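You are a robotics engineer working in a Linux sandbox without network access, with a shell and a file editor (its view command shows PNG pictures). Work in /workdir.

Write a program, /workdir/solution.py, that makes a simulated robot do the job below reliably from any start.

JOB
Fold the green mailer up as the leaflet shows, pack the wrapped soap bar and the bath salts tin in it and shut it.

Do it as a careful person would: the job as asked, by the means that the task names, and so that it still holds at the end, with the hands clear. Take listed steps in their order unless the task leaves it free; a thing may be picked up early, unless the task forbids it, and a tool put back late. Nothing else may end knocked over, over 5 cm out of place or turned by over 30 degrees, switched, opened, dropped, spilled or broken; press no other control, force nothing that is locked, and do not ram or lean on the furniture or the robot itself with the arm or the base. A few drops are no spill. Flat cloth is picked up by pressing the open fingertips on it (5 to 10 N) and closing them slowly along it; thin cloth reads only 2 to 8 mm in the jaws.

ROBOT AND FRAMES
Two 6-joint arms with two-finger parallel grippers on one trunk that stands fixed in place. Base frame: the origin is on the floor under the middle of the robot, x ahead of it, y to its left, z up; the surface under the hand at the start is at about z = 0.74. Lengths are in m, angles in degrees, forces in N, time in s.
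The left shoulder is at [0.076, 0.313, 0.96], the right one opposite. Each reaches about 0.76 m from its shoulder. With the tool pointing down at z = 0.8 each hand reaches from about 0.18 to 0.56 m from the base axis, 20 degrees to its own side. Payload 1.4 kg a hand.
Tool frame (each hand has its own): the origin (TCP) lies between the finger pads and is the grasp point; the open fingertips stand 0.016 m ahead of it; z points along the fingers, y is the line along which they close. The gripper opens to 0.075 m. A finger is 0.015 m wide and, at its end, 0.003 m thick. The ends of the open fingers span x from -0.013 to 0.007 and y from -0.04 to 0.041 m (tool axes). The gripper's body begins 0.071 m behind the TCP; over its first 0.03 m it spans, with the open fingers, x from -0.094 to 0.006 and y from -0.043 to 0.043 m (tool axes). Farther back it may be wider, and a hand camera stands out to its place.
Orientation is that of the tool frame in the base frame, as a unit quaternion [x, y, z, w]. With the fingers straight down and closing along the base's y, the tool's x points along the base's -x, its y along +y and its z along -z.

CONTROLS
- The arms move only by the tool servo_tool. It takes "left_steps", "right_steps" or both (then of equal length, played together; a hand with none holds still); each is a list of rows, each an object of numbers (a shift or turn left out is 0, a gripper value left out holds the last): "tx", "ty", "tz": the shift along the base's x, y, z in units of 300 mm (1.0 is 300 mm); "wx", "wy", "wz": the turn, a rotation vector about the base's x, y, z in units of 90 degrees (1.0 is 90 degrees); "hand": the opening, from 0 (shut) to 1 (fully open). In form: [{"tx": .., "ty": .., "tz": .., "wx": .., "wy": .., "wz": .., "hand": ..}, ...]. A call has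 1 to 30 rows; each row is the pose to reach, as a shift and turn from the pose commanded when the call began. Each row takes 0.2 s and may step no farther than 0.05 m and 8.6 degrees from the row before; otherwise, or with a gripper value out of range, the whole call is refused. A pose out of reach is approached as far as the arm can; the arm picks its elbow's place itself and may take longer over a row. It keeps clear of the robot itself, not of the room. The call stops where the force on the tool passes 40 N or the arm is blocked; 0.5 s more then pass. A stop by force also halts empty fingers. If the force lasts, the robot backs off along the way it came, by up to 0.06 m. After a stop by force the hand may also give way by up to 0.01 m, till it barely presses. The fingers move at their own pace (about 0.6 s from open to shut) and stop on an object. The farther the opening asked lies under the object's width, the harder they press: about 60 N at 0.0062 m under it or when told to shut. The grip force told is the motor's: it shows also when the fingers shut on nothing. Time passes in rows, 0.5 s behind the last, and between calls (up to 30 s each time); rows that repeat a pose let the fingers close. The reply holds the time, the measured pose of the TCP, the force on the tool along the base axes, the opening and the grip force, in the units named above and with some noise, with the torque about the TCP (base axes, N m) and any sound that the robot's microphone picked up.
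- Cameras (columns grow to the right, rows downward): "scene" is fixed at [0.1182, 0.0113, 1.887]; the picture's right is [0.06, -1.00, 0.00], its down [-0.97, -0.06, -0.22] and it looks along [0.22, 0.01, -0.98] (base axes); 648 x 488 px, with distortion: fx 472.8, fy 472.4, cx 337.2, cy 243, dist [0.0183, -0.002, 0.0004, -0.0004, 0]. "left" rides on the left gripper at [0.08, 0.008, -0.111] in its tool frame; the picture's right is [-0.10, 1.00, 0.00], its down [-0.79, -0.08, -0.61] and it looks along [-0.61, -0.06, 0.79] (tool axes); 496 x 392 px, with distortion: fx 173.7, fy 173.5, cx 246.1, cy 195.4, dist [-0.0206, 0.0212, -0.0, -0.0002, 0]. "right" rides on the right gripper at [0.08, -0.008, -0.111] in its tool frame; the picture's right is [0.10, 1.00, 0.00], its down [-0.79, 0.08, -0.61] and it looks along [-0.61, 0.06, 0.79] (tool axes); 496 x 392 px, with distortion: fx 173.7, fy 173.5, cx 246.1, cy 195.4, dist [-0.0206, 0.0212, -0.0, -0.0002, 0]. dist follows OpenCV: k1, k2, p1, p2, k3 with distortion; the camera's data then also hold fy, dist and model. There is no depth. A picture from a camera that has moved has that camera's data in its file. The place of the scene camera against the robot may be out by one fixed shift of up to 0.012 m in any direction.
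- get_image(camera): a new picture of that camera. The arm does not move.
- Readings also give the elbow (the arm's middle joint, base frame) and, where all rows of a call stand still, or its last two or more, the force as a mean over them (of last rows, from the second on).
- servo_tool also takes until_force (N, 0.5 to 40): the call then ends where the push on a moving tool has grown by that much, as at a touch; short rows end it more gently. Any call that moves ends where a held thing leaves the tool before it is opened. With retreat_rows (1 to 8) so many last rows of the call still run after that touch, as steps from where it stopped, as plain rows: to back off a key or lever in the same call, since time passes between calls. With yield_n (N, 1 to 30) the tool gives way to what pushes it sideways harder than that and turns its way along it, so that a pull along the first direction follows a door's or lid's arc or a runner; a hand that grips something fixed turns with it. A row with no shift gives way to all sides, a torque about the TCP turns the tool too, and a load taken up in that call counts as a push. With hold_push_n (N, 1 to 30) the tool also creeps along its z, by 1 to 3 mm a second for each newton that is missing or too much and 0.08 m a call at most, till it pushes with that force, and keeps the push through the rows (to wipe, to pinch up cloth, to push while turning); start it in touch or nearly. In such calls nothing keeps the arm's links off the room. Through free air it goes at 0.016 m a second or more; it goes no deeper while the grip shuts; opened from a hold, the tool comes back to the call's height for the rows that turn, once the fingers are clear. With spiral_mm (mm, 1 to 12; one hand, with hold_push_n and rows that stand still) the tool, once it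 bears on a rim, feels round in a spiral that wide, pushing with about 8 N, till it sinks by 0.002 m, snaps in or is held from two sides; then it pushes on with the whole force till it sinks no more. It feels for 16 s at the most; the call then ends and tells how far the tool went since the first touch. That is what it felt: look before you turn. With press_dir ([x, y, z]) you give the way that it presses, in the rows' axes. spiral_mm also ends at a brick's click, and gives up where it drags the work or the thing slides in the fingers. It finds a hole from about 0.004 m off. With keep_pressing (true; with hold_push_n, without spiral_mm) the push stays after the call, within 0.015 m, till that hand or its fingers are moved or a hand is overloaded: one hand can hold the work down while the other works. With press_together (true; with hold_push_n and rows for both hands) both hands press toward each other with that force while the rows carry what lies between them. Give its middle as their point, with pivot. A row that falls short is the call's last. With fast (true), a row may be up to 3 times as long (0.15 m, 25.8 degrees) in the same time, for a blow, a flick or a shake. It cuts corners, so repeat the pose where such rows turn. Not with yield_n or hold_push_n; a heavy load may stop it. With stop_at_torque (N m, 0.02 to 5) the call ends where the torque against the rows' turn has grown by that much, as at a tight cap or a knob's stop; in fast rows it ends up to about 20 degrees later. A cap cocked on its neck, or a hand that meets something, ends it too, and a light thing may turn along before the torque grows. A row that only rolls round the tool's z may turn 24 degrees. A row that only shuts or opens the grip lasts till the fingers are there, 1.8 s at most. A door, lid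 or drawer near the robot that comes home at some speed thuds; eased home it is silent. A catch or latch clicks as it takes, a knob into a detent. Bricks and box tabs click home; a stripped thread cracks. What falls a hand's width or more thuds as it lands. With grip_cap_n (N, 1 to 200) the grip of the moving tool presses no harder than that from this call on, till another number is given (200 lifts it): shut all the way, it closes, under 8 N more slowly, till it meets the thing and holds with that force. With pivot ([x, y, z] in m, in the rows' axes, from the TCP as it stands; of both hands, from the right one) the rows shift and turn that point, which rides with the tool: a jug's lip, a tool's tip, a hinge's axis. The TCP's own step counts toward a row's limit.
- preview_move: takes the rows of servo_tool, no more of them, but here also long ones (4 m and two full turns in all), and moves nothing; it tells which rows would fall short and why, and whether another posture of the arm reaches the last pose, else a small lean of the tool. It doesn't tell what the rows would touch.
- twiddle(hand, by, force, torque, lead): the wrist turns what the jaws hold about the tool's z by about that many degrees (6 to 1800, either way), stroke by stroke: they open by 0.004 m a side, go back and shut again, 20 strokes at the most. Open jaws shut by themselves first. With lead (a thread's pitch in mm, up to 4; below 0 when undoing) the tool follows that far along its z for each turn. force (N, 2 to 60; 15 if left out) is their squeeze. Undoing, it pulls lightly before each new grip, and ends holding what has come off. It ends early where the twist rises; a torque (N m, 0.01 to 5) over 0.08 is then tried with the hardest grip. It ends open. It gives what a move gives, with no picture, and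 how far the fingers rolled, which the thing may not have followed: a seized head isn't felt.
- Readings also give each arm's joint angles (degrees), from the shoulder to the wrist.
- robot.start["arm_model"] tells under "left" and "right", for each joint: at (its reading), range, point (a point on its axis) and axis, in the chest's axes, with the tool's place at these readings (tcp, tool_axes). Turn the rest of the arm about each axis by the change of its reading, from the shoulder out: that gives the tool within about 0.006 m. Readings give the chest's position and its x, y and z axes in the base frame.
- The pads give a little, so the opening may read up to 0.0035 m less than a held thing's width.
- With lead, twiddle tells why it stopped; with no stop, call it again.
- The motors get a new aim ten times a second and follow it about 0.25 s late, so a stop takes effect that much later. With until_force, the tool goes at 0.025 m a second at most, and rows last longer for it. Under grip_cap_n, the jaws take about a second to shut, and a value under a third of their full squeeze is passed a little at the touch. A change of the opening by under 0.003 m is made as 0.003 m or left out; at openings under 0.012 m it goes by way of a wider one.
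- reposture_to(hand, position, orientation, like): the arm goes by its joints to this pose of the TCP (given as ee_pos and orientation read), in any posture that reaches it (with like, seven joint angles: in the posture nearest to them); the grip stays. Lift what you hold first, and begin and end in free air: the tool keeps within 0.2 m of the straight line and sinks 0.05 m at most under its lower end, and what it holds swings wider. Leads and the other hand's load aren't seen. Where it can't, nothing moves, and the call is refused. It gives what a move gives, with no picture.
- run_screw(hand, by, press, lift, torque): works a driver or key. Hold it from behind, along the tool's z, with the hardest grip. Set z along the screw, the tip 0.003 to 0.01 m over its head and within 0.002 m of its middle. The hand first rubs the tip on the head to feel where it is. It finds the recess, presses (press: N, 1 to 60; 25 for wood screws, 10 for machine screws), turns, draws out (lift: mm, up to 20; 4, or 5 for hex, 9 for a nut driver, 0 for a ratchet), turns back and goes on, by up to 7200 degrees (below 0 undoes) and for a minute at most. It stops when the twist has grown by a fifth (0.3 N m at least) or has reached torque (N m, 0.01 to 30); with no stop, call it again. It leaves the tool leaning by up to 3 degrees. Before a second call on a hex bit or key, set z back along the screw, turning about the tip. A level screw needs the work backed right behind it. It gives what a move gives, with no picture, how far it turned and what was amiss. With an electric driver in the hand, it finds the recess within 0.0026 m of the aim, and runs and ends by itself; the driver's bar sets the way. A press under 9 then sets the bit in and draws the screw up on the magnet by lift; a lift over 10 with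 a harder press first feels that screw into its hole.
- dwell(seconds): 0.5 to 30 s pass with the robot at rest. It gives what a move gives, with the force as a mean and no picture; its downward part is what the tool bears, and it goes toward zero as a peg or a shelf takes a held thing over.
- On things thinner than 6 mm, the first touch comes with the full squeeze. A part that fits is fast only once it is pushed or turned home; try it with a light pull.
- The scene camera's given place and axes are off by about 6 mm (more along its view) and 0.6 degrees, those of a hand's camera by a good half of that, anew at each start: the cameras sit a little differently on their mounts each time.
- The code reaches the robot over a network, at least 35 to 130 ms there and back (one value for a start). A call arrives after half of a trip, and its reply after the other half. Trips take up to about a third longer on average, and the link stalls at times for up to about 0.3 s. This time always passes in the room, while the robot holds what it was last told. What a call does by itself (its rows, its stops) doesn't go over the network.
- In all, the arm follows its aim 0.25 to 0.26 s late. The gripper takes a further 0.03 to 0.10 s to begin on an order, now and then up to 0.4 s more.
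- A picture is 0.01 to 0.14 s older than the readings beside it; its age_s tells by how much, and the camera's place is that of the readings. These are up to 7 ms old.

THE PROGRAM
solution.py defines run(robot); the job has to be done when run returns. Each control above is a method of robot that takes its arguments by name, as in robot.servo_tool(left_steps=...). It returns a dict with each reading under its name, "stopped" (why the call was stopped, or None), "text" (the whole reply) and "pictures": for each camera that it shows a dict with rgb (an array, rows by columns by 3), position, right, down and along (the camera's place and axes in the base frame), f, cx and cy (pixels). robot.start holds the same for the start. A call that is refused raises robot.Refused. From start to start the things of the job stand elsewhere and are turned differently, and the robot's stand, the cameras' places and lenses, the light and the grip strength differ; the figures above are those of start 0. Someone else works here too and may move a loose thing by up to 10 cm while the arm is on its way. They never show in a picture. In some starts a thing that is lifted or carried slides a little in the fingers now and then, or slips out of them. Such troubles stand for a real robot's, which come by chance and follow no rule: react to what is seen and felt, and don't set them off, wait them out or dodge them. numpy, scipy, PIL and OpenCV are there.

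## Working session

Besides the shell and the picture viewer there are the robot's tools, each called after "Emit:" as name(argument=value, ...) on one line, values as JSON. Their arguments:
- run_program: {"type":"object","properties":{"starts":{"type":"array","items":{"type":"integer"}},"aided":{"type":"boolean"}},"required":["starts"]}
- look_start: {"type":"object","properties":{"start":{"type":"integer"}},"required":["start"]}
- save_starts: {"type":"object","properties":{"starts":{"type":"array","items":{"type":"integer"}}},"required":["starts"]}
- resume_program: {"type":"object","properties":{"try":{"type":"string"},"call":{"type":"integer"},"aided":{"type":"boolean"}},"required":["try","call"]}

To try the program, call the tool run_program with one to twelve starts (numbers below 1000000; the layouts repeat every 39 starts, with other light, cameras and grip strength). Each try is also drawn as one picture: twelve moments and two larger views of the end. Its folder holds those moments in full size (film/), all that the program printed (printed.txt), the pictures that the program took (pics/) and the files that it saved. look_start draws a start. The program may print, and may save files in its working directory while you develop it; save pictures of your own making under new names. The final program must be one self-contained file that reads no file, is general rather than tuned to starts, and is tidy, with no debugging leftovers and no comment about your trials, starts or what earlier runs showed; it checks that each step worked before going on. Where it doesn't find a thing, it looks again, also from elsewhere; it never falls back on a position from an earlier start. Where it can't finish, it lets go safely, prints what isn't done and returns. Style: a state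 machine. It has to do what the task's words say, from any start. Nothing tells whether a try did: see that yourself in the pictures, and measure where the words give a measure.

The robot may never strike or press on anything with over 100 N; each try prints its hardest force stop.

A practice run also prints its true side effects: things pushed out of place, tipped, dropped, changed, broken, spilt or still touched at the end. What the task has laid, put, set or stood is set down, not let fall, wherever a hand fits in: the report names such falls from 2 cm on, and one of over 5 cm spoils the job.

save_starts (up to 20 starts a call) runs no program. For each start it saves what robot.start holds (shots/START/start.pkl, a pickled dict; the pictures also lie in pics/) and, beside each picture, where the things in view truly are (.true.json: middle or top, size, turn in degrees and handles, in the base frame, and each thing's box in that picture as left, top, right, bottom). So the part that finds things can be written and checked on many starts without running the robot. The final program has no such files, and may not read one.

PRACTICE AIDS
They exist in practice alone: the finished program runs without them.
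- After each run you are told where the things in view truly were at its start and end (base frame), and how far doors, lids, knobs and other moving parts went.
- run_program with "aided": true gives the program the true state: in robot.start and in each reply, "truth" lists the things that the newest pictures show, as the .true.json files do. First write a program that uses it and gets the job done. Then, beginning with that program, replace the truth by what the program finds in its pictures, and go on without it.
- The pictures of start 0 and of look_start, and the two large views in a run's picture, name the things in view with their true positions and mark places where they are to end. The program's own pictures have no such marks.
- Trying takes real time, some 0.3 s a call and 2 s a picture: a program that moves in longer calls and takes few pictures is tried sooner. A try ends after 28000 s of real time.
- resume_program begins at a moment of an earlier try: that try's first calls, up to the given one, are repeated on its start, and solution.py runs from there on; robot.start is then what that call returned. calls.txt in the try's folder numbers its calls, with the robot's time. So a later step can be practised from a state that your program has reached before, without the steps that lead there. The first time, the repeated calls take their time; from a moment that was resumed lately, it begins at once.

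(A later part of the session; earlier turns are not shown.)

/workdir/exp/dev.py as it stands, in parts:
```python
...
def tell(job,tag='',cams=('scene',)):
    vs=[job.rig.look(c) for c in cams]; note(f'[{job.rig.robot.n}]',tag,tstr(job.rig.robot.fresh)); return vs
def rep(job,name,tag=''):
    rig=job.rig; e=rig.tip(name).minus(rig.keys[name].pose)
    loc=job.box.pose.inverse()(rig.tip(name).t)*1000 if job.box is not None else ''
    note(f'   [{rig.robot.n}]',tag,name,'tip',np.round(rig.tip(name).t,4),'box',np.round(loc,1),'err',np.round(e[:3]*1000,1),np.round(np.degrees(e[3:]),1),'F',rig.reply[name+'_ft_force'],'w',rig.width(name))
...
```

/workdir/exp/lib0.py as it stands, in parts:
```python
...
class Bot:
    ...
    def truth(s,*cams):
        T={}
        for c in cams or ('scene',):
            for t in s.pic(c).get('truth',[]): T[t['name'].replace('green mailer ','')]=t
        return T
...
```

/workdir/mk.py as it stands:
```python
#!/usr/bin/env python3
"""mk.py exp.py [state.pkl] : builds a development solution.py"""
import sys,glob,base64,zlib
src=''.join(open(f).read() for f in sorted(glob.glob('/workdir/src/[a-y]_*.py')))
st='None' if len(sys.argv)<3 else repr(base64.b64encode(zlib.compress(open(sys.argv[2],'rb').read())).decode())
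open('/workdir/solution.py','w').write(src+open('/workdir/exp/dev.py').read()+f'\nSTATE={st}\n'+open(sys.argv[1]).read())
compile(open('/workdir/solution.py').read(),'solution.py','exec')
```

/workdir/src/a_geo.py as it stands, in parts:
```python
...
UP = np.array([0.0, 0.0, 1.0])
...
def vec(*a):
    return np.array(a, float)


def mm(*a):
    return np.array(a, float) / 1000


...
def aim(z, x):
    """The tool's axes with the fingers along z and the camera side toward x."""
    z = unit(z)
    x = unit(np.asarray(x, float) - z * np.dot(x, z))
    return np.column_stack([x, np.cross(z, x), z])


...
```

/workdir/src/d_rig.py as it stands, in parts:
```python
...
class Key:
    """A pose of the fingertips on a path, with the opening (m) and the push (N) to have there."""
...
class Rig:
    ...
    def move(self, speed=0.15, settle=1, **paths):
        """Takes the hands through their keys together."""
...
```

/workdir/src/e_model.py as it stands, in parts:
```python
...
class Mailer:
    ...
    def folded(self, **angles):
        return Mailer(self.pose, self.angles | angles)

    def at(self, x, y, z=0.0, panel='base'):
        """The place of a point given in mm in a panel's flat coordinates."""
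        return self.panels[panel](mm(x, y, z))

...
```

View /workdir/tmp/m.png

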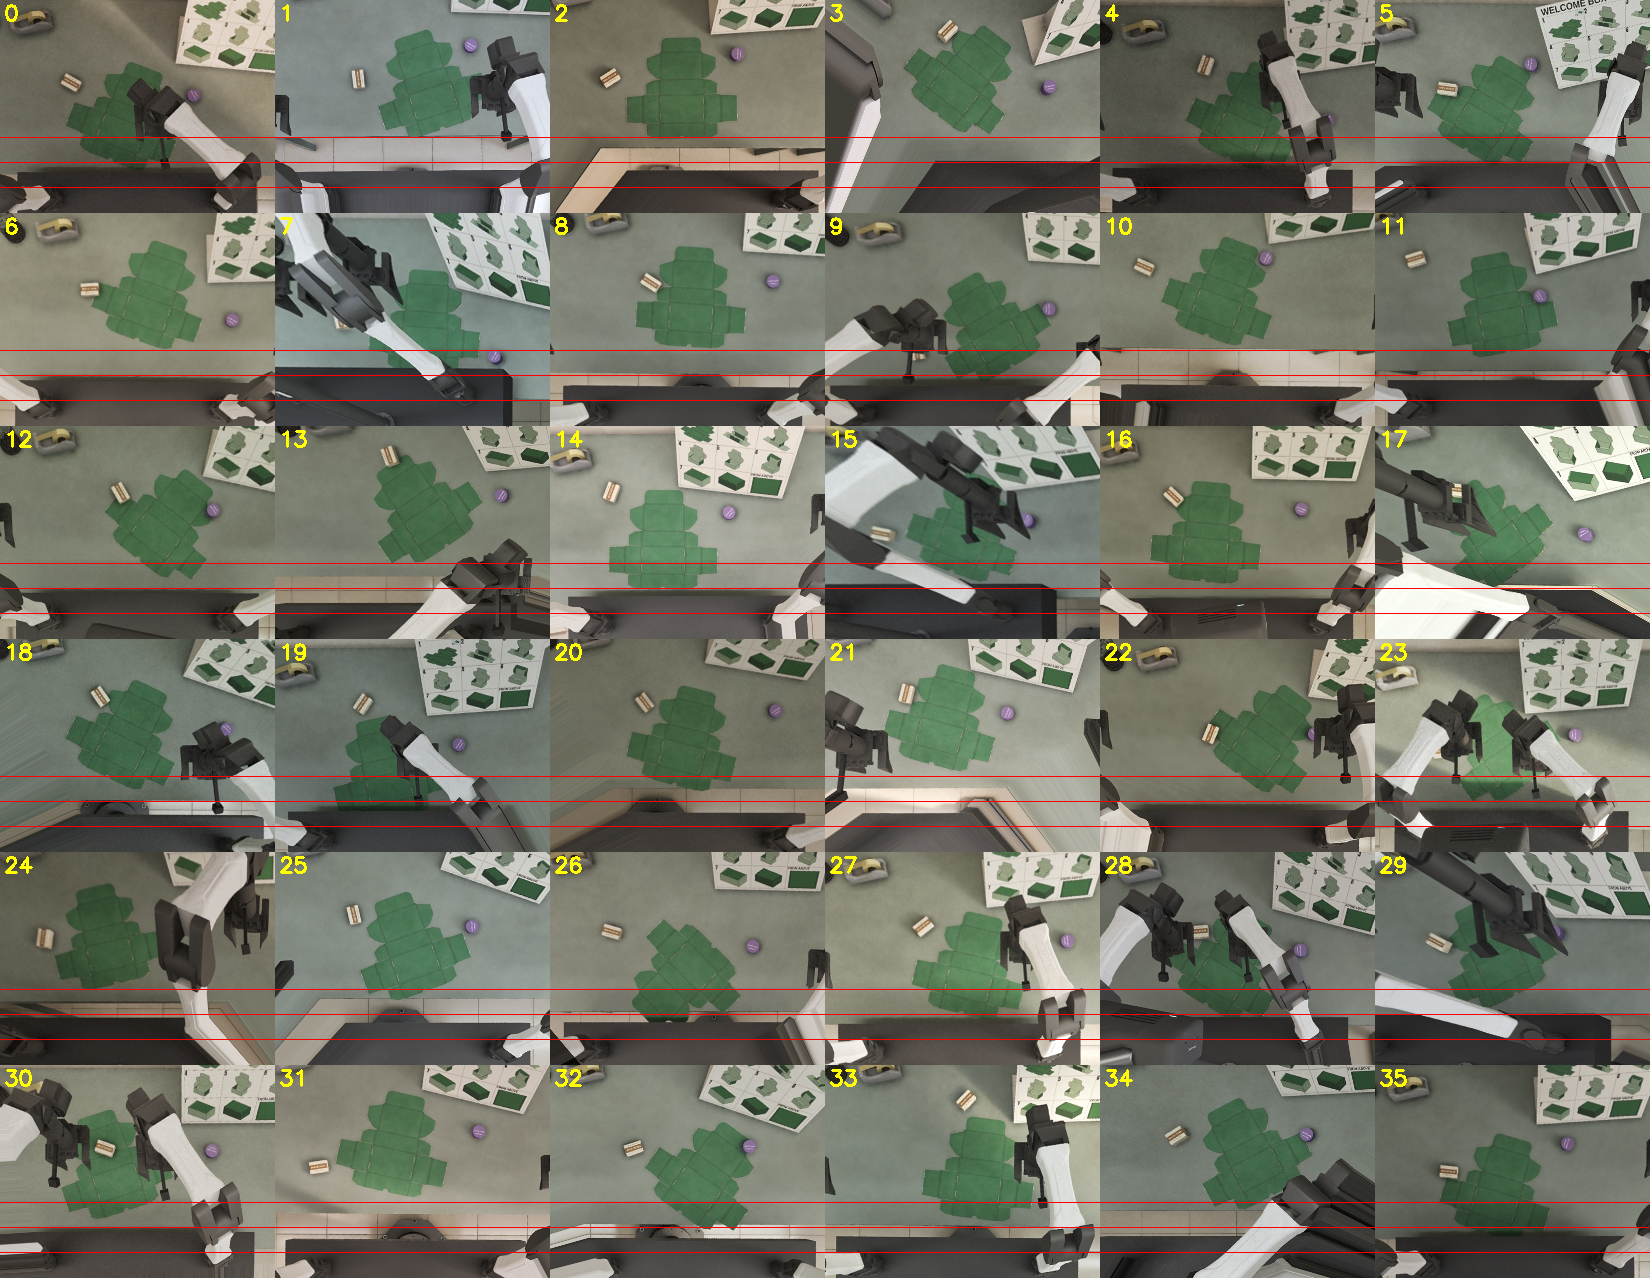

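```bash
cd /workdir; cat > exp/e6.py <<'E'
def main(job):
    rig=job.rig; b=job.box
    Rr=b.pose.R@aim((-0.2,0,-1),(0,-1,0))
    rig.move(right=Key(b.at(50,0,40),Rr,0.0))
    rig.move(speed=0.05,right=[Key(b.at(50,0,1),Rr),Key(b.at(50,0,1),Rr,push=(0,0,-12))]); rep(job,'right')
    for th,N in ((55,4),(35,4),(15,4),(0,4)):
        w=0.05
        def key(phi,r,dz,push,down=0,lift=0):
            P=b.folded(outerL=phi).panels['outerL']
            R=P.R@aim((np.sin(np.radians(th)),0,-np.cos(np.radians(th))),(0,-1,0))
            p=P(mm(-r,0,dz))+lift*UP
            return Key(p-R@vec(0,w/2,0),R,w,push=P.R@vec(push,0,-down))
        z0=-1+2*np.sin(np.radians(th))
        rig.move(left=key(0,230,z0,0,lift=0.03))
        rig.move(speed=0.05,left=[key(0,230,z0,0),key(0,230,z0,0,2)]); rep(job,'left','down')
        rig.move(speed=0.03,left=[key(0,217,z0,1.5,2),key(0,217,z0,N,1.5)]); rep(job,'left','in'); tell(job,f'th {th}',('left',))
        for phi in (2,5,10,18):
            rig.move(speed=0.03,left=key(phi,217,z0,N)); rep(job,'left',phi); tell(job,f'phi {phi}',('left',))
        rig.move(speed=0.05,left=key(18,250,z0,0)); tell(job,'released',('left',))
        if abs(rig.robot.truth['outerL']['now'])>3: break
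E
./mk.py exp/e6.py runs/008_start8/state_36.pkl
```

```text
(no output)
```

Emit:
resume_program(try="008_start8", call=36, aided=true)

```text
start 8: the program ran to its end; ended at 97 s after 58 calls; force stops 0; side effects: pillow box is still touched; picture: runs/009_start8/film.png
truly, at the start (base frame, m): green mailer middle [0.437, -0.01, 0.741], turned -93.0 degrees; wrapped soap bar middle [0.572, 0.149, 0.749], turned -123.0 degrees; green mailer inside top [0.441, -0.011, 0.742], turned -93.0 degrees; bath salts tin middle [0.582, -0.338, 0.749], turned 94.0 degrees; green mailer left inner wall middle [0.447, 0.178, 0.741], turned to 0.0 degrees (shut 90.0, open 0.0); green mailer left wall top middle [0.445, 0.145, 0.741], turned to 0.0 degrees (shut 90.0, open 0.0); green mailer right inner wall middle [0.428, -0.198, 0.741], turned to 0.0 degrees (shut 90.0, open 0.0); green mailer left front ear middle [0.358, 0.107, 0.741], turned to -0.0 degrees (shut 90.0, open 0.0); green mailer left outer wall middle [0.443, 0.111, 0.741], turned to -0.0 degrees (shut 90.0, open 0.0); green mailer right wall top middle [0.43, -0.165, 0.741], turned to 0.0 degrees (shut 90.0, open 0.0)
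truly, at the end (base frame, m): green mailer middle [0.437, -0.011, 0.741], turned -93.0 degrees; wrapped soap bar middle [0.572, 0.149, 0.749], turned -123.0 degrees; green mailer inside top [0.441, -0.011, 0.742], turned -93.0 degrees; bath salts tin middle [0.582, -0.338, 0.749], turned 94.0 degrees; green mailer left inner wall middle [0.447, 0.177, 0.741], turned to 0.1 degrees (shut 90.0, open 0.0); green mailer right outer wall middle [0.431, -0.133, 0.741], turned to 0.0 degrees (shut 90.0, open 0.0); green mailer left wall top middle [0.445, 0.144, 0.741], turned to -0.1 degrees (shut 90.0, open 0.0); green mailer right wall top middle [0.43, -0.166, 0.741], turned to -0.0 degrees (shut 90.0, open 0.0); green mailer right front ear middle [0.346, -0.12, 0.741], turned to 0.0 degrees (shut 90.0, open 0.0); green mailer right back ear middle [0.517, -0.128, 0.741], turned to 0.0 degrees (shut 90.0, open 0.0); green mailer front wall middle [0.351, -0.006, 0.741], turned to 0.0 degrees (shut 90.0, open 0.0); green mailer back wall middle [0.524, -0.015, 0.741], turned to 0.0 degrees (shut 90.0, open 0.0); green mailer left outer wall middle [0.443, 0.111, 0.741], turned to 0.0 degrees (shut 90.0, open 0.0); green mailer right inner wall middle [0.428, -0.199, 0.741], turned to -0.0 degrees (shut 90.0, open 0.0); green mailer left front ear middle [0.358, 0.106, 0.741], turned to 0.0 degrees (shut 90.0, open 0.0); green mailer left back ear middle [0.528, 0.098, 0.741], turned to 0.0 degrees (shut 90.0, open 0.0)
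truly, parts that move: green mailer left inner wall turns from 90 (shut) to 0 (open) degrees: 0 at the start, -0.6 to 14.4 on the way, 0.1 at the end; green mailer left wall top turns from 90 (shut) to 0 (open) degrees: 0 at the start, -0.7 to 14.6 on the way, -0.1 at the end; green mailer right inner wall turns from 90 (shut) to 0 (open) degrees: 0 at the start, 0 to 0 on the way, -0 at the end; green mailer left front ear turns from 90 (shut) to 0 (open) degrees: -0 at the start, -0 to -0 on the way, 0 at the end; green mailer left outer wall turns from 90 (shut) to 0 (open) degrees: -0 at the start, -0 to 3.6 on the way, 0 at the end; green mailer right wall top turns from 90 (shut) to 0 (open) degrees: 0 at the start, 0 to 0 on the way, -0 at the end; green mailer right front ear turns from 90 (shut) to 0 (open) degrees: -0 at the start, -0 to -0 on the way, 0 at the end; green mailer right outer wall turns from 90 (shut) to 0 (open) degrees: -0 at the start, -0 to -0 on the way, 0 at the end
```

```bash
cd /workdir; ./lg 150
```

```text
== /workdir/runs/009_start8
   [38]  right tip [ 0.4264 -0.0718  0.7377] box [53.6 -3.  -3.3] err [-3.2 -3.3 -4.3] [-0.9  0.6 -0.1] F [0.2, 0.1, 13.7] w 0.0
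   [40] down left tip [0.4474 0.1972 0.7595] box [-216.2   -0.4   18.5] err [-0.3  0.6 -2.7] [-0.2  0.2  0.1] F [-5.2, -0.5, 2.4] w 0.0499
   [41] in left tip [0.4465 0.1835 0.7604] box [-202.5   -0.4   19.4] err [-0.4 -0.2 -1.7] [ 0.3 -0.3 -0.2] F [3.8, 5.5, -1.6] w 0.0502
[42] th 55 M [0.437, -0.011, 0.741] yaw -93.0 tilt 0 
   [43] 2 left tip [0.4468 0.1821 0.7647] box [-201.1    0.    23.7] err [-0.  -0.8 -1.4] [-0.8  0.2  0.2] F [5.4, 5.0, -2.3] w 0.0502
[44] phi 2 M [0.437, -0.011, 0.741] yaw -93.0 tilt 0 topL=2 innerL=2
   [45] 5 left tip [0.4465 0.1801 0.7717] box [-199.2   -0.1   30.7] err [-0.2 -1.2 -0.1] [-1.1 -0.3 -0. ] F [6.3, 5.2, -2.2] w 0.0502
[46] phi 5 M [0.437, -0.011, 0.741] yaw -93.0 tilt 0 topL=5 innerL=5
   [47] 10 left tip [0.4463 0.1753 0.7814] box [-194.3   -0.    40.4] err [-0.2 -3.   0.2] [-1.3  0.  -0.1] F [5.8, 4.2, -2.2] w 0.0502
[48] phi 10 M [0.437, -0.011, 0.741] yaw -93.0 tilt 0 topL=11 innerL=11
   [49] 18 left tip [0.443  0.1614 0.7968] box [-180.2   -2.4   55.8] err [ -3.1 -10.3   1.2] [-1.8  0.5 -0.7] F [5.4, 0.3, -2.1] w 0.0499
[50] phi 18 M [0.437, -0.011, 0.741] yaw -93.0 tilt 0 outerL=1 topL=-1 innerL=-1
[52] released M [0.437, -0.011, 0.741] yaw -93.0 tilt 0 outerL=1 topL=-1 innerL=-1
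   [54] down left tip [0.4458 0.1903 0.7531] box [-209.2   -1.5   12.1] err [-1.5 -0.2 -2.4] [0.2 0.2 0. ] F [-0.2, -0.7, 5.2] w 0.0499
   [55] in left tip [0.4456 0.1764 0.7544] box [-195.3   -0.7   13.4] err [-0.8 -1.1 -1.1] [ 0.  -0.  -0.4] F [3.6, 3.6, -0.4] w 0.0502
[56] th 35 M [0.437, -0.011, 0.741] yaw -93.0 tilt 0 
   [57] 2 left tip [0.4453 0.1753 0.759 ] box [-194.3   -1.    18. ] err [-1.1 -1.6 -0.1] [-1.1  0.1 -0.4] F [6.0, 4.5, -2.3] w 0.0502
[58] phi 2 M [0.437, -0.011, 0.741] yaw -93.0 tilt 0 topL=2 innerL=2
   [59] 5 left tip [0.4452 0.1739 0.7625] box [-192.9   -1.    21.5] err [-1.1 -1.9 -2.1] [-0.8  0.3 -0.3] F [3.6, 3.7, -2.4] w 0.0502
[60] phi 5 M [0.437, -0.011, 0.741] yaw -93.0 tilt 0 topL=4 innerL=4
   [61] 10 left tip [0.4455 0.1695 0.7736] box [-188.5   -0.4   32.6] err [-0.7 -3.9 -0. ] [-1.4  0.1 -0.4] F [-0.1, 3.3, -2.5] w 0.0502
[62] phi 10 M [0.437, -0.011, 0.741] yaw -93.0 tilt 0 topL=10 innerL=10
   [63] 18 left tip [0.4452 0.1615 0.7865] box [-180.5   -0.1   45.5] err [-0.6 -6.3 -0.9] [-1.5  0.1 -0.4] F [1.2, 2.6, -1.6] w 0.0502
[64] phi 18 M [0.437, -0.011, 0.741] yaw -93.0 tilt 0 outerL=4 topL=15 innerL=14
[66] released M [0.437, -0.011, 0.741] yaw -93.0 tilt 0 outerL=1 topL=-1 innerL=-0
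   [68] down left tip [0.4447 0.1863 0.7447] box [-205.2   -2.3    3.7] err [-2.3 -0.5 -2.3] [ 0.1  0.3 -0.3] F [-0.6, -0.7, 4.6] w 0.0499
   [69] in left tip [0.4456 0.1722 0.7457] box [-191.2   -0.5    4.7] err [-0.6 -1.6 -1.3] [-0.4  0.2 -0.2] F [-2.8, 3.8, 2.5] w 0.0502
[70] th 15 M [0.437, -0.011, 0.741] yaw -93.0 tilt 0 outerL=1 topL=-1 innerL=-0
   [71] 2 left tip [0.4456 0.1718 0.7486] box [-190.8   -0.4    7.6] err [-0.5 -1.8 -1.9] [-0.9  0.4 -0.2] F [0.7, 4.5, -3.8] w 0.0502
[72] phi 2 M [0.437, -0.011, 0.741] yaw -93.0 tilt 0 outerL=2
   [73] 5 left tip [0.4457 0.171  0.7541] box [-190.    -0.3   13.1] err [-0.4 -1.9 -1.8] [-0.8 -0.  -0.4] F [1.7, 4.2, -2.3] w 0.0502
[74] phi 5 M [0.437, -0.011, 0.741] yaw -93.0 tilt 0 outerL=2 topL=3 innerL=3
   [75] 10 left tip [0.4443 0.1523 0.7634] box [-171.2   -0.4   22.4] err [ -1.7 -19.   -1.2] [-3.1  0.2 -0.7] F [-1.3, 0.5, -2.7] w 0.0499
[76] phi 10 M [0.437, -0.011, 0.741] yaw -93.0 tilt 0 
   [77] 18 left tip [0.4457 0.1442 0.7772] box [-163.3    1.6   36.2] err [  0.  -22.8  -1. ] [-4.3 -0.1 -0.3] F [-6.1, 2.3, 1.0] w 0.0499
[78] phi 18 M [0.437, -0.011, 0.741] yaw -93.0 tilt 0 
[80] released M [0.437, -0.011, 0.741] yaw -93.0 tilt 0 
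   [82] down left tip [0.445  0.1876 0.7393] box [-206.5   -2.1   -1.7] err [-2.   1.6 -0.7] [0.1 0.3 0.2] F [-2.5, 0.5, 5.0] w 0.0499
   [83] in left tip [0.4458 0.1706 0.7396] box [-189.6   -0.1   -1.4] err [-0.3 -2.4 -0.4] [-0.4  0.3 -0.1] F [-1.9, 4.4, 2.6] w 0.0502
[84] th 0 M [0.437, -0.011, 0.741] yaw -93.0 tilt 0 
   [85] 2 left tip [0.4411 0.1546 0.7422] box [-173.3   -3.8    1.2] err [ -5.  -18.4  -1.3] [-3.2  0.5 -0.3] F [0.2, -0.2, -2.3] w 0.0499
[86] phi 2 M [0.437, -0.011, 0.741] yaw -93.0 tilt 0 
   [87] 5 left tip [0.4462 0.1502 0.749 ] box [-169.3    1.7    8. ] err [  0.1 -22.5   0.1] [-4.8 -0.2 -0.2] F [-5.7, 2.5, 0.6] w 0.0499
[88] phi 5 M [0.437, -0.011, 0.741] yaw -93.0 tilt 0 
   [89] 10 left tip [0.4468 0.1475 0.7563] box [-166.6    2.4   15.3] err [  0.7 -24.2  -1.3] [-4.9 -0.4 -0.1] F [-4.5, 3.3, 1.8] w 0.0499
[90] phi 10 M [0.437, -0.011, 0.741] yaw -93.0 tilt 0 
   [91] 18 left tip [0.4468 0.1451 0.7663] box [-164.3    2.6   25.3] err [  1.  -23.2  -5.1] [-4.7 -0.7  0.2] F [-6.5, 3.1, 0.2] w 0.0499
[92] phi 18 M [0.437, -0.011, 0.741] yaw -93.0 tilt 0 
[94] released M [0.437, -0.011, 0.741] yaw -93.0 tilt 0 
SAVED call 94 t=97.0 end
```

```bash
cd /workdir; cat > exp/e7.py <<'E'
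def main(job):
    rig=job.rig; b=job.box
    Rr=b.pose.R@aim((-0.2,0,-1),(0,-1,0))
    rig.move(right=Key(b.at(50,0,40),Rr,0.0))
    rig.move(speed=0.05,right=[Key(b.at(50,0,1),Rr),Key(b.at(50,0,1),Rr,push=(0,0,-12))])
    th,N,w=45,4,0.05
    def key(phi,r,dz,push,down=0,lift=0):
        P=b.folded(topL=phi/2,innerL=phi/2).panels['innerL']; t=np.radians(th+phi*0.1)
        R=P.R@aim((np.sin(t),0,-np.cos(t)),(0,-1,0))
        p=P(mm(-r,0,dz))+lift*UP
        return Key(p-R@vec(0,w/2,0),R,w,push=P.R@vec(push,0,-down))
    z0=0
    rig.move(left=key(0,230,z0,0,lift=0.03))
    rig.move(speed=0.05,left=[key(0,230,z0,0),key(0,230,z0,0,2)])
    rig.move(speed=0.03,left=[key(0,217,z0,1.5,2),key(0,217,z0,N,1.5)]); rep(job,'left','in')
    p0=0
    for phi in (20,40,60,80):
        rig.move(speed=0.05,left=[key(a,217,z0,N) for a in range(p0+5,phi+1,5)]); p0=phi; rep(job,'left',phi); tell(job,f'phi {phi}',('left',))
    rig.move(speed=0.05,left=key(80,240,z0,0)); tell(job,'released',('left','scene'))
    rig.move(left=Key(b.at(-250,0,120),b.pose.R@aim((0,0,-1),(0,-1,0)),0)); tell(job,'released',('left','scene'))
    rig.robot.dwell(seconds=5); tell(job,'5 s',('left','scene'))
    # front wall with the left hand
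    def key(phi,r,dz,push,down=0,lift=0):
        P=b.folded(front=phi).panels['front']; t=np.radians(40+phi*0.2)
        R=P.R@aim((0,np.sin(t),-np.cos(t)),(-1,0,0))
        p=P(mm(-40,-r,dz))+lift*UP
        s=np.sign((R@vec(0,1,0))@P.R@vec(0,-1,0))
        return Key(p-s*R@vec(0,w/2,0),R,w,push=P.R@vec(0,push,-down))
    rig.move(speed=0.05,right=Key(b.at(50,0,30),Rr))
    Rr=b.pose.R@aim((-0.6,0.1,-1),(0,-1,0))
    rig.move(right=Key(b.at(0,20,30),Rr))
    rig.move(speed=0.05,right=[Key(b.at(0,20,3),Rr),Key(b.at(0,20,3),Rr,push=(0,0,-12))]); rep(job,'right')
    rig.move(left=[key(0,130,z0,0,lift=0.09),key(0,130,z0,0,lift=0.02)])
    rig.move(speed=0.05,left=[key(0,130,z0,0),key(0,130,z0,0,2)])
    rig.move(speed=0.03,left=[key(0,117.6,z0,1.5,2),key(0,117.6,z0,N,1.5)]); rep(job,'left','in')
    p0=0
    for phi in (15,30,45,60):
        rig.move(speed=0.05,left=[key(a,117.6,z0,N) for a in range(p0+5,phi+1,5)]); p0=phi; rep(job,'left',phi); tell(job,f'phi {phi}',('left',))
    rig.move(speed=0.05,left=key(60,140,z0,0)); tell(job,'released',('left','scene'))
E
./mk.py exp/e7.py runs/008_start8/state_36.pkl
```

```text
(no output)
```

Emit:
resume_program(try="008_start8", call=36, aided=true)

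```text
start 8: the program ran to its end; ended at 91 s after 39 calls; force stops 0; side effects: pillow box is still touched; picture: runs/010_start8/film.png
truly, at the start (base frame, m): green mailer middle [0.437, -0.01, 0.741], turned -93.0 degrees; wrapped soap bar middle [0.572, 0.149, 0.749], turned -123.0 degrees; green mailer inside top [0.441, -0.011, 0.742], turned -93.0 degrees; bath salts tin middle [0.582, -0.338, 0.749], turned 94.0 degrees; green mailer left inner wall middle [0.447, 0.178, 0.741], turned to 0.0 degrees (shut 90.0, open 0.0); green mailer left wall top middle [0.445, 0.145, 0.741], turned to 0.0 degrees (shut 90.0, open 0.0); green mailer right inner wall middle [0.428, -0.198, 0.741], turned to 0.0 degrees (shut 90.0, open 0.0); green mailer left front ear middle [0.358, 0.107, 0.741], turned to -0.0 degrees (shut 90.0, open 0.0); green mailer left outer wall middle [0.443, 0.111, 0.741], turned to -0.0 degrees (shut 90.0, open 0.0); green mailer right wall top middle [0.43, -0.165, 0.741], turned to 0.0 degrees (shut 90.0, open 0.0)
truly, at the end (base frame, m): green mailer middle [0.437, -0.011, 0.741], turned -93.0 degrees; wrapped soap bar middle [0.572, 0.149, 0.749], turned -123.0 degrees; green mailer inside top [0.441, -0.012, 0.742], turned -93.0 degrees; bath salts tin middle [0.582, -0.338, 0.749], turned 94.0 degrees; green mailer back wall middle [0.524, -0.016, 0.741], turned to 0.0 degrees (shut 90.0, open 0.0); green mailer front wall middle [0.351, -0.007, 0.741], turned to 0.0 degrees (shut 90.0, open 0.0); green mailer left front ear middle [0.358, 0.106, 0.741], turned to 0.0 degrees (shut 90.0, open 0.0); green mailer right outer wall middle [0.431, -0.133, 0.741], turned to 0.0 degrees (shut 90.0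, open 0.0); green mailer right back ear middle [0.517, -0.129, 0.741], turned to 0.0 degrees (shut 90.0, open 0.0); green mailer left outer wall middle [0.444, 0.11, 0.741], turned to 0.0 degrees (shut 90.0, open 0.0); green mailer left back ear middle [0.529, 0.097, 0.741], turned to 0.0 degrees (shut 90.0, open 0.0); green mailer right front ear middle [0.346, -0.12, 0.741], turned to 0.0 degrees (shut 90.0, open 0.0); green mailer right wall top middle [0.429, -0.167, 0.741], turned to -0.0 degrees (shut 90.0, open 0.0); green mailer lid middle [0.61, -0.021, 0.741], turned to -0.0 degrees (shut 90.0, open 0.0); green mailer left wall top middle [0.446, 0.144, 0.741], turned to -0.0 degrees (shut 90.0, open 0.0); green mailer right inner wall middle [0.428, -0.199, 0.741], turned to -0.0 degrees (shut 90.0, open 0.0)
truly, parts that move: green mailer left inner wall turns from 90 (shut) to 0 (open) degrees: 0 at the start, 0 to 0 on the way, -0 at the end; green mailer left wall top turns from 90 (shut) to 0 (open) degrees: 0 at the start, 0 to 0 on the way, -0 at the end; green mailer right inner wall turns from 90 (shut) to 0 (open) degrees: 0 at the start, 0 to 0 on the way, -0 at the end; green mailer left front ear turns from 90 (shut) to 0 (open) degrees: -0 at the start, -0 to -0 on the way, 0 at the end; green mailer left outer wall turns from 90 (shut) to 0 (open) degrees: -0 at the start, -0 to -0 on the way, 0 at the end; green mailer right wall top turns from 90 (shut) to 0 (open) degrees: 0 at the start, 0 to 0 on the way, -0 at the end; green mailer right front ear turns from 90 (shut) to 0 (open) degrees: -0 at the start, -0 to -0 on the way, 0 at the end; green mailer right outer wall turns from 90 (shut) to 0 (open) degrees: -0 at the start, -0 to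 -0 on the way, 0 at the end
```

```bash
cd /workdir; ./lg 150
```

```text
== /workdir/runs/010_start8
   [41] in left tip [0.4467 0.1803 0.7575] box [-199.3    0.1   16.5] err [ 0.1  0.  -1.2] [ 0.1 -0.3 -0.3] F [5.1, 5.3, -1.1] w 0.0502
   [42] 20 left tip [0.4446 0.1547 0.7771] box [-173.7   -0.3   36.1] err [ -1.5 -17.3   3.6] [-3.4  0.3 -0.6] F [2.9, -0.3, -2.4] w 0.0499
[43] phi 20 M [0.437, -0.01, 0.741] yaw -93.0 tilt 0 
   [44] 40 left tip [0.4439 0.1438 0.7806] box [-162.7   -0.2   39.6] err [ -1.3 -15.4  -4.2] [-3.   0.2 -0.5] F [-5.4, 0.9, 1.3] w 0.0499
[45] phi 40 M [0.437, -0.01, 0.741] yaw -93.0 tilt 0 
   [46] 60 left tip [0.444  0.1295 0.7821] box [-148.5    0.8   41.1] err [ -0.1 -13.5  -8.8] [-2.7 -0.  -0.2] F [-6.5, 3.5, 0.9] w 0.0499
[47] phi 60 M [0.437, -0.01, 0.741] yaw -93.0 tilt 0 
   [48] 80 left tip [0.4444 0.1155 0.7769] box [-134.5    2.2   35.9] err [  1.5 -10.2 -14.3] [-2.6 -0.2  0.4] F [-8.1, 5.5, 0.4] w 0.0499
[49] phi 80 M [0.437, -0.01, 0.741] yaw -93.0 tilt 0 
[52] released M [0.437, -0.01, 0.741] yaw -93.0 tilt 0 
[55] released M [0.437, -0.01, 0.741] yaw -93.0 tilt 0 
[58] 5 s M [0.437, -0.01, 0.741] yaw -93.0 tilt 0 
   [61]  right tip [ 0.4471 -0.022   0.7375] box [ 2.5 14.3 -3.5] err [-5.8 -2.1 -6.5] [-0.8  0.8  0.4] F [0.1, 0.1, 14.0] w 0.0
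   [64] in left tip [0.3386 0.0252 0.76  ] box [-37.2 -97.2  19. ] err [ 1.1 -2.9  2.9] [-0.4 -0.4 -0.2] F [-6.0, 2.2, 5.8] w 0.0502
   [65] 15 left tip [0.3595 0.0205 0.7771] box [-33.9 -76.   36.1] err [17.  -7.2  8.4] [-1.7 -4.1  0.8] F [-0.8, -0.3, -3.1] w 0.0499
[66] phi 15 M [0.437, -0.011, 0.741] yaw -93.0 tilt 0 
   [67] 30 left tip [0.3689 0.0204 0.7837] box [-34.5 -66.7  42.7] err [18.2 -6.8  5.1] [-1.5 -3.9  0.6] F [-3.0, 3.7, 1.2] w 0.0499
[68] phi 30 M [0.437, -0.011, 0.741] yaw -93.0 tilt 0 
   [69] 45 left tip [0.3777 0.0211 0.7842] box [-35.7 -57.9  43.2] err [16.4 -5.4 -2.1] [-1.5 -3.6  0.4] F [-4.3, 3.4, 0.4] w 0.0499
[70] phi 45 M [0.437, -0.011, 0.741] yaw -93.0 tilt 0 
   [71] 60 left tip [0.3768 0.0215 0.7841] box [-36.1 -58.8  43.1] err [ 2.9 -4.1 -6.7] [ -2.2 -15.4   0.5] F [-4.3, 3.6, 1.0] w 0.0499
[72] phi 60 M [0.437, -0.011, 0.741] yaw -93.0 tilt 0 
[75] released M [0.437, -0.011, 0.741] yaw -93.0 tilt 0 
SAVED call 75 t=91.3 end
```

```bash
cd /workdir && ls && wc -l src/* exp/* && cat mk.py && cat exp/dev.py
```

```text
exp
lg
mk.py
pics
runs
shots
solution.py
src
start0
tmp
   98 src/a_geo.py
   53 src/b_cam.py
  105 src/c_arm.py
  128 src/d_rig.py
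   95 src/e_model.py
  153 src/f_see.py
   43 src/g_job.py
   21 exp/cam.py
   65 exp/dev.py
   23 exp/e1.py
   22 exp/e2.py
   17 exp/e3.py
   31 exp/e4.py
   14 exp/e5.py
   20 exp/e6.py
   39 exp/e7.py
   41 exp/kin.py
   68 exp/lib0.py
   62 exp/model.py
 1098 total
#!/usr/bin/env python3
"""mk.py exp.py [state.pkl] : builds a development solution.py"""
import sys,glob,base64,zlib
src=''.join(open(f).read() for f in sorted(glob.glob('/workdir/src/[a-y]_*.py')))
st='None' if len(sys.argv)<3 else repr(base64.b64encode(zlib.compress(open(sys.argv[2],'rb').read())).decode())
open('/workdir/solution.py','w').write(src+open('/workdir/exp/dev.py').read()+f'\nSTATE={st}\n'+open(sys.argv[1]).read())
compile(open('/workdir/solution.py').read(),'solution.py','exec')
import pickle, builtins, base64, time, zlib
np.set_printoptions(precision=4, suppress=True, linewidth=220)
def note(*a):
    with open('log.txt','a') as f: builtins.print(*a,file=f)
TNAME={'front wall':'front','back wall':'back','lid':'lid','tuck flap':'tuck'}
for _s,_n in (('right','R'),('left','L')):
    for _a,_b in (('outer wall','outer'),('wall top','top'),('inner wall','inner'),('front ear','earF'),('back ear','earB'),('lid wing','wing')): TNAME[f'{_s} {_a}']=_b+_n
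class Spy:
    """dev: counts calls, keeps the truth"""
    def __init__(s,robot,start=None,n=0): s.r=robot; s.start=start or robot.start; s.n=n; s.truth={}; s.fresh={}; s.Refused=robot.Refused
    def __getattr__(s,k):
        if k.startswith('__') or k=='r': raise AttributeError(k)
        def f(**kw):
            out=getattr(s.r,k)(**kw); s.n+=1
            if k=='servo_tool':
                s.fresh={}
                for l in out['text'].split('\n'):
                    if 'sound' in l or 'click' in l or 'heard' in l or 'thud' in l: note('   SOUND',s.n,l)
            for t in out.get('truth',[]) if k=='get_image' else []:
                n=t['name'].replace('green mailer ',''); n=TNAME.get(n,n); s.truth[n]=t; s.fresh[n]=t
            return out
        return f
    def __getstate__(s): return {k:v for k,v in s.__dict__.items() if k not in('r','Refused')}
    def __setstate__(s,d): s.__dict__.update(d)
def tstr(T):
    m=T.get('green mailer'); s=f"M {m['centre']} yaw {m['yaw']} tilt {m['tilt']} " if m else ''
    return s+' '.join(f"{k}={T[k]['now']:.0f}" for k in NAMES if k in T and abs(T[k]['now'])>=0.5)
def tell(job,tag='',cams=('scene',)):
    vs=[job.rig.look(c) for c in cams]; note(f'[{job.rig.robot.n}]',tag,tstr(job.rig.robot.fresh)); return vs
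def rep(job,name,tag=''):
    rig=job.rig; e=rig.tip(name).minus(rig.keys[name].pose)
    loc=job.box.pose.inverse()(rig.tip(name).t)*1000 if job.box is not None else ''
    note(f'   [{rig.robot.n}]',tag,name,'tip',np.round(rig.tip(name).t,4),'box',np.round(loc,1),'err',np.round(e[:3]*1000,1),np.round(np.degrees(e[3:]),1),'F',rig.reply[name+'_ft_force'],'w',rig.width(name))
def true_box(job):
    T=job.rig.robot.truth; m=T['green mailer']
    return Mailer.lying(*m['centre'][:2],m['yaw'],{k:T[k]['now'] for k in NAMES[1:] if k in T})
def _enc(o):
    if type(o).__name__ in ('Pose','Arm','Rig','Key','Mailer','Job','Spy','Edge','Thing'):
        return {'__cls__':type(o).__name__,'d':{k:_enc(v) for k,v in (o.__getstate__() if isinstance(o,Spy) else o.__dict__).items() if k not in('start','views')}}
    if isinstance(o,dict): return {k:_enc(v) for k,v in o.items() if k not in('pictures',)}
    if isinstance(o,(list,tuple)): return type(o)(_enc(v) for v in o)
    return o
def _dec(o):
    if isinstance(o,dict) and '__cls__' in o:
        c=globals()[o['__cls__']]; x=c.__new__(c); x.__dict__.update({k:_dec(v) for k,v in o['d'].items()}); return x
    if isinstance(o,dict): return {k:_dec(v) for k,v in o.items()}
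    if isinstance(o,(list,tuple)): return type(o)(_dec(v) for v in o)
    return o
def save(job,tag=''):
    n=job.rig.robot.n; pickle.dump(_enc(job),open(f'state_{n}.pkl','wb')); note(f'SAVED call {n} t={job.rig.reply["clock"]}',tag)
def begin(robot):
    if STATE is None: return Job(Spy(robot))
    job=_dec(pickle.loads(zlib.decompress(base64.b64decode(STATE)))); job.rig.robot.r=robot; job.rig.robot.Refused=robot.Refused; return job
_look=Rig.look
def _look2(self,name):
    v=_look(self,name); n=self.robot.n
    pickle.dump(dict(name=name,rgb=v.rgb,t=v.pose.t,R=v.pose.R,f=v.f,c=v.c,k=v.k,truth=dict(self.robot.fresh),tips={h:(self.tip(h).t,self.tip(h).R,self.width(h)) for h in SIDES},q={h:self.arms[h].q for h in SIDES}),open(f'view_{n:04d}_{name}.pkl','wb'))
    return v
Rig.look=_look2
def run(robot):
    job=begin(robot)
    try: main(job)
    except Exception:
        import traceback; note(traceback.format_exc())
    save(job,'end')
```

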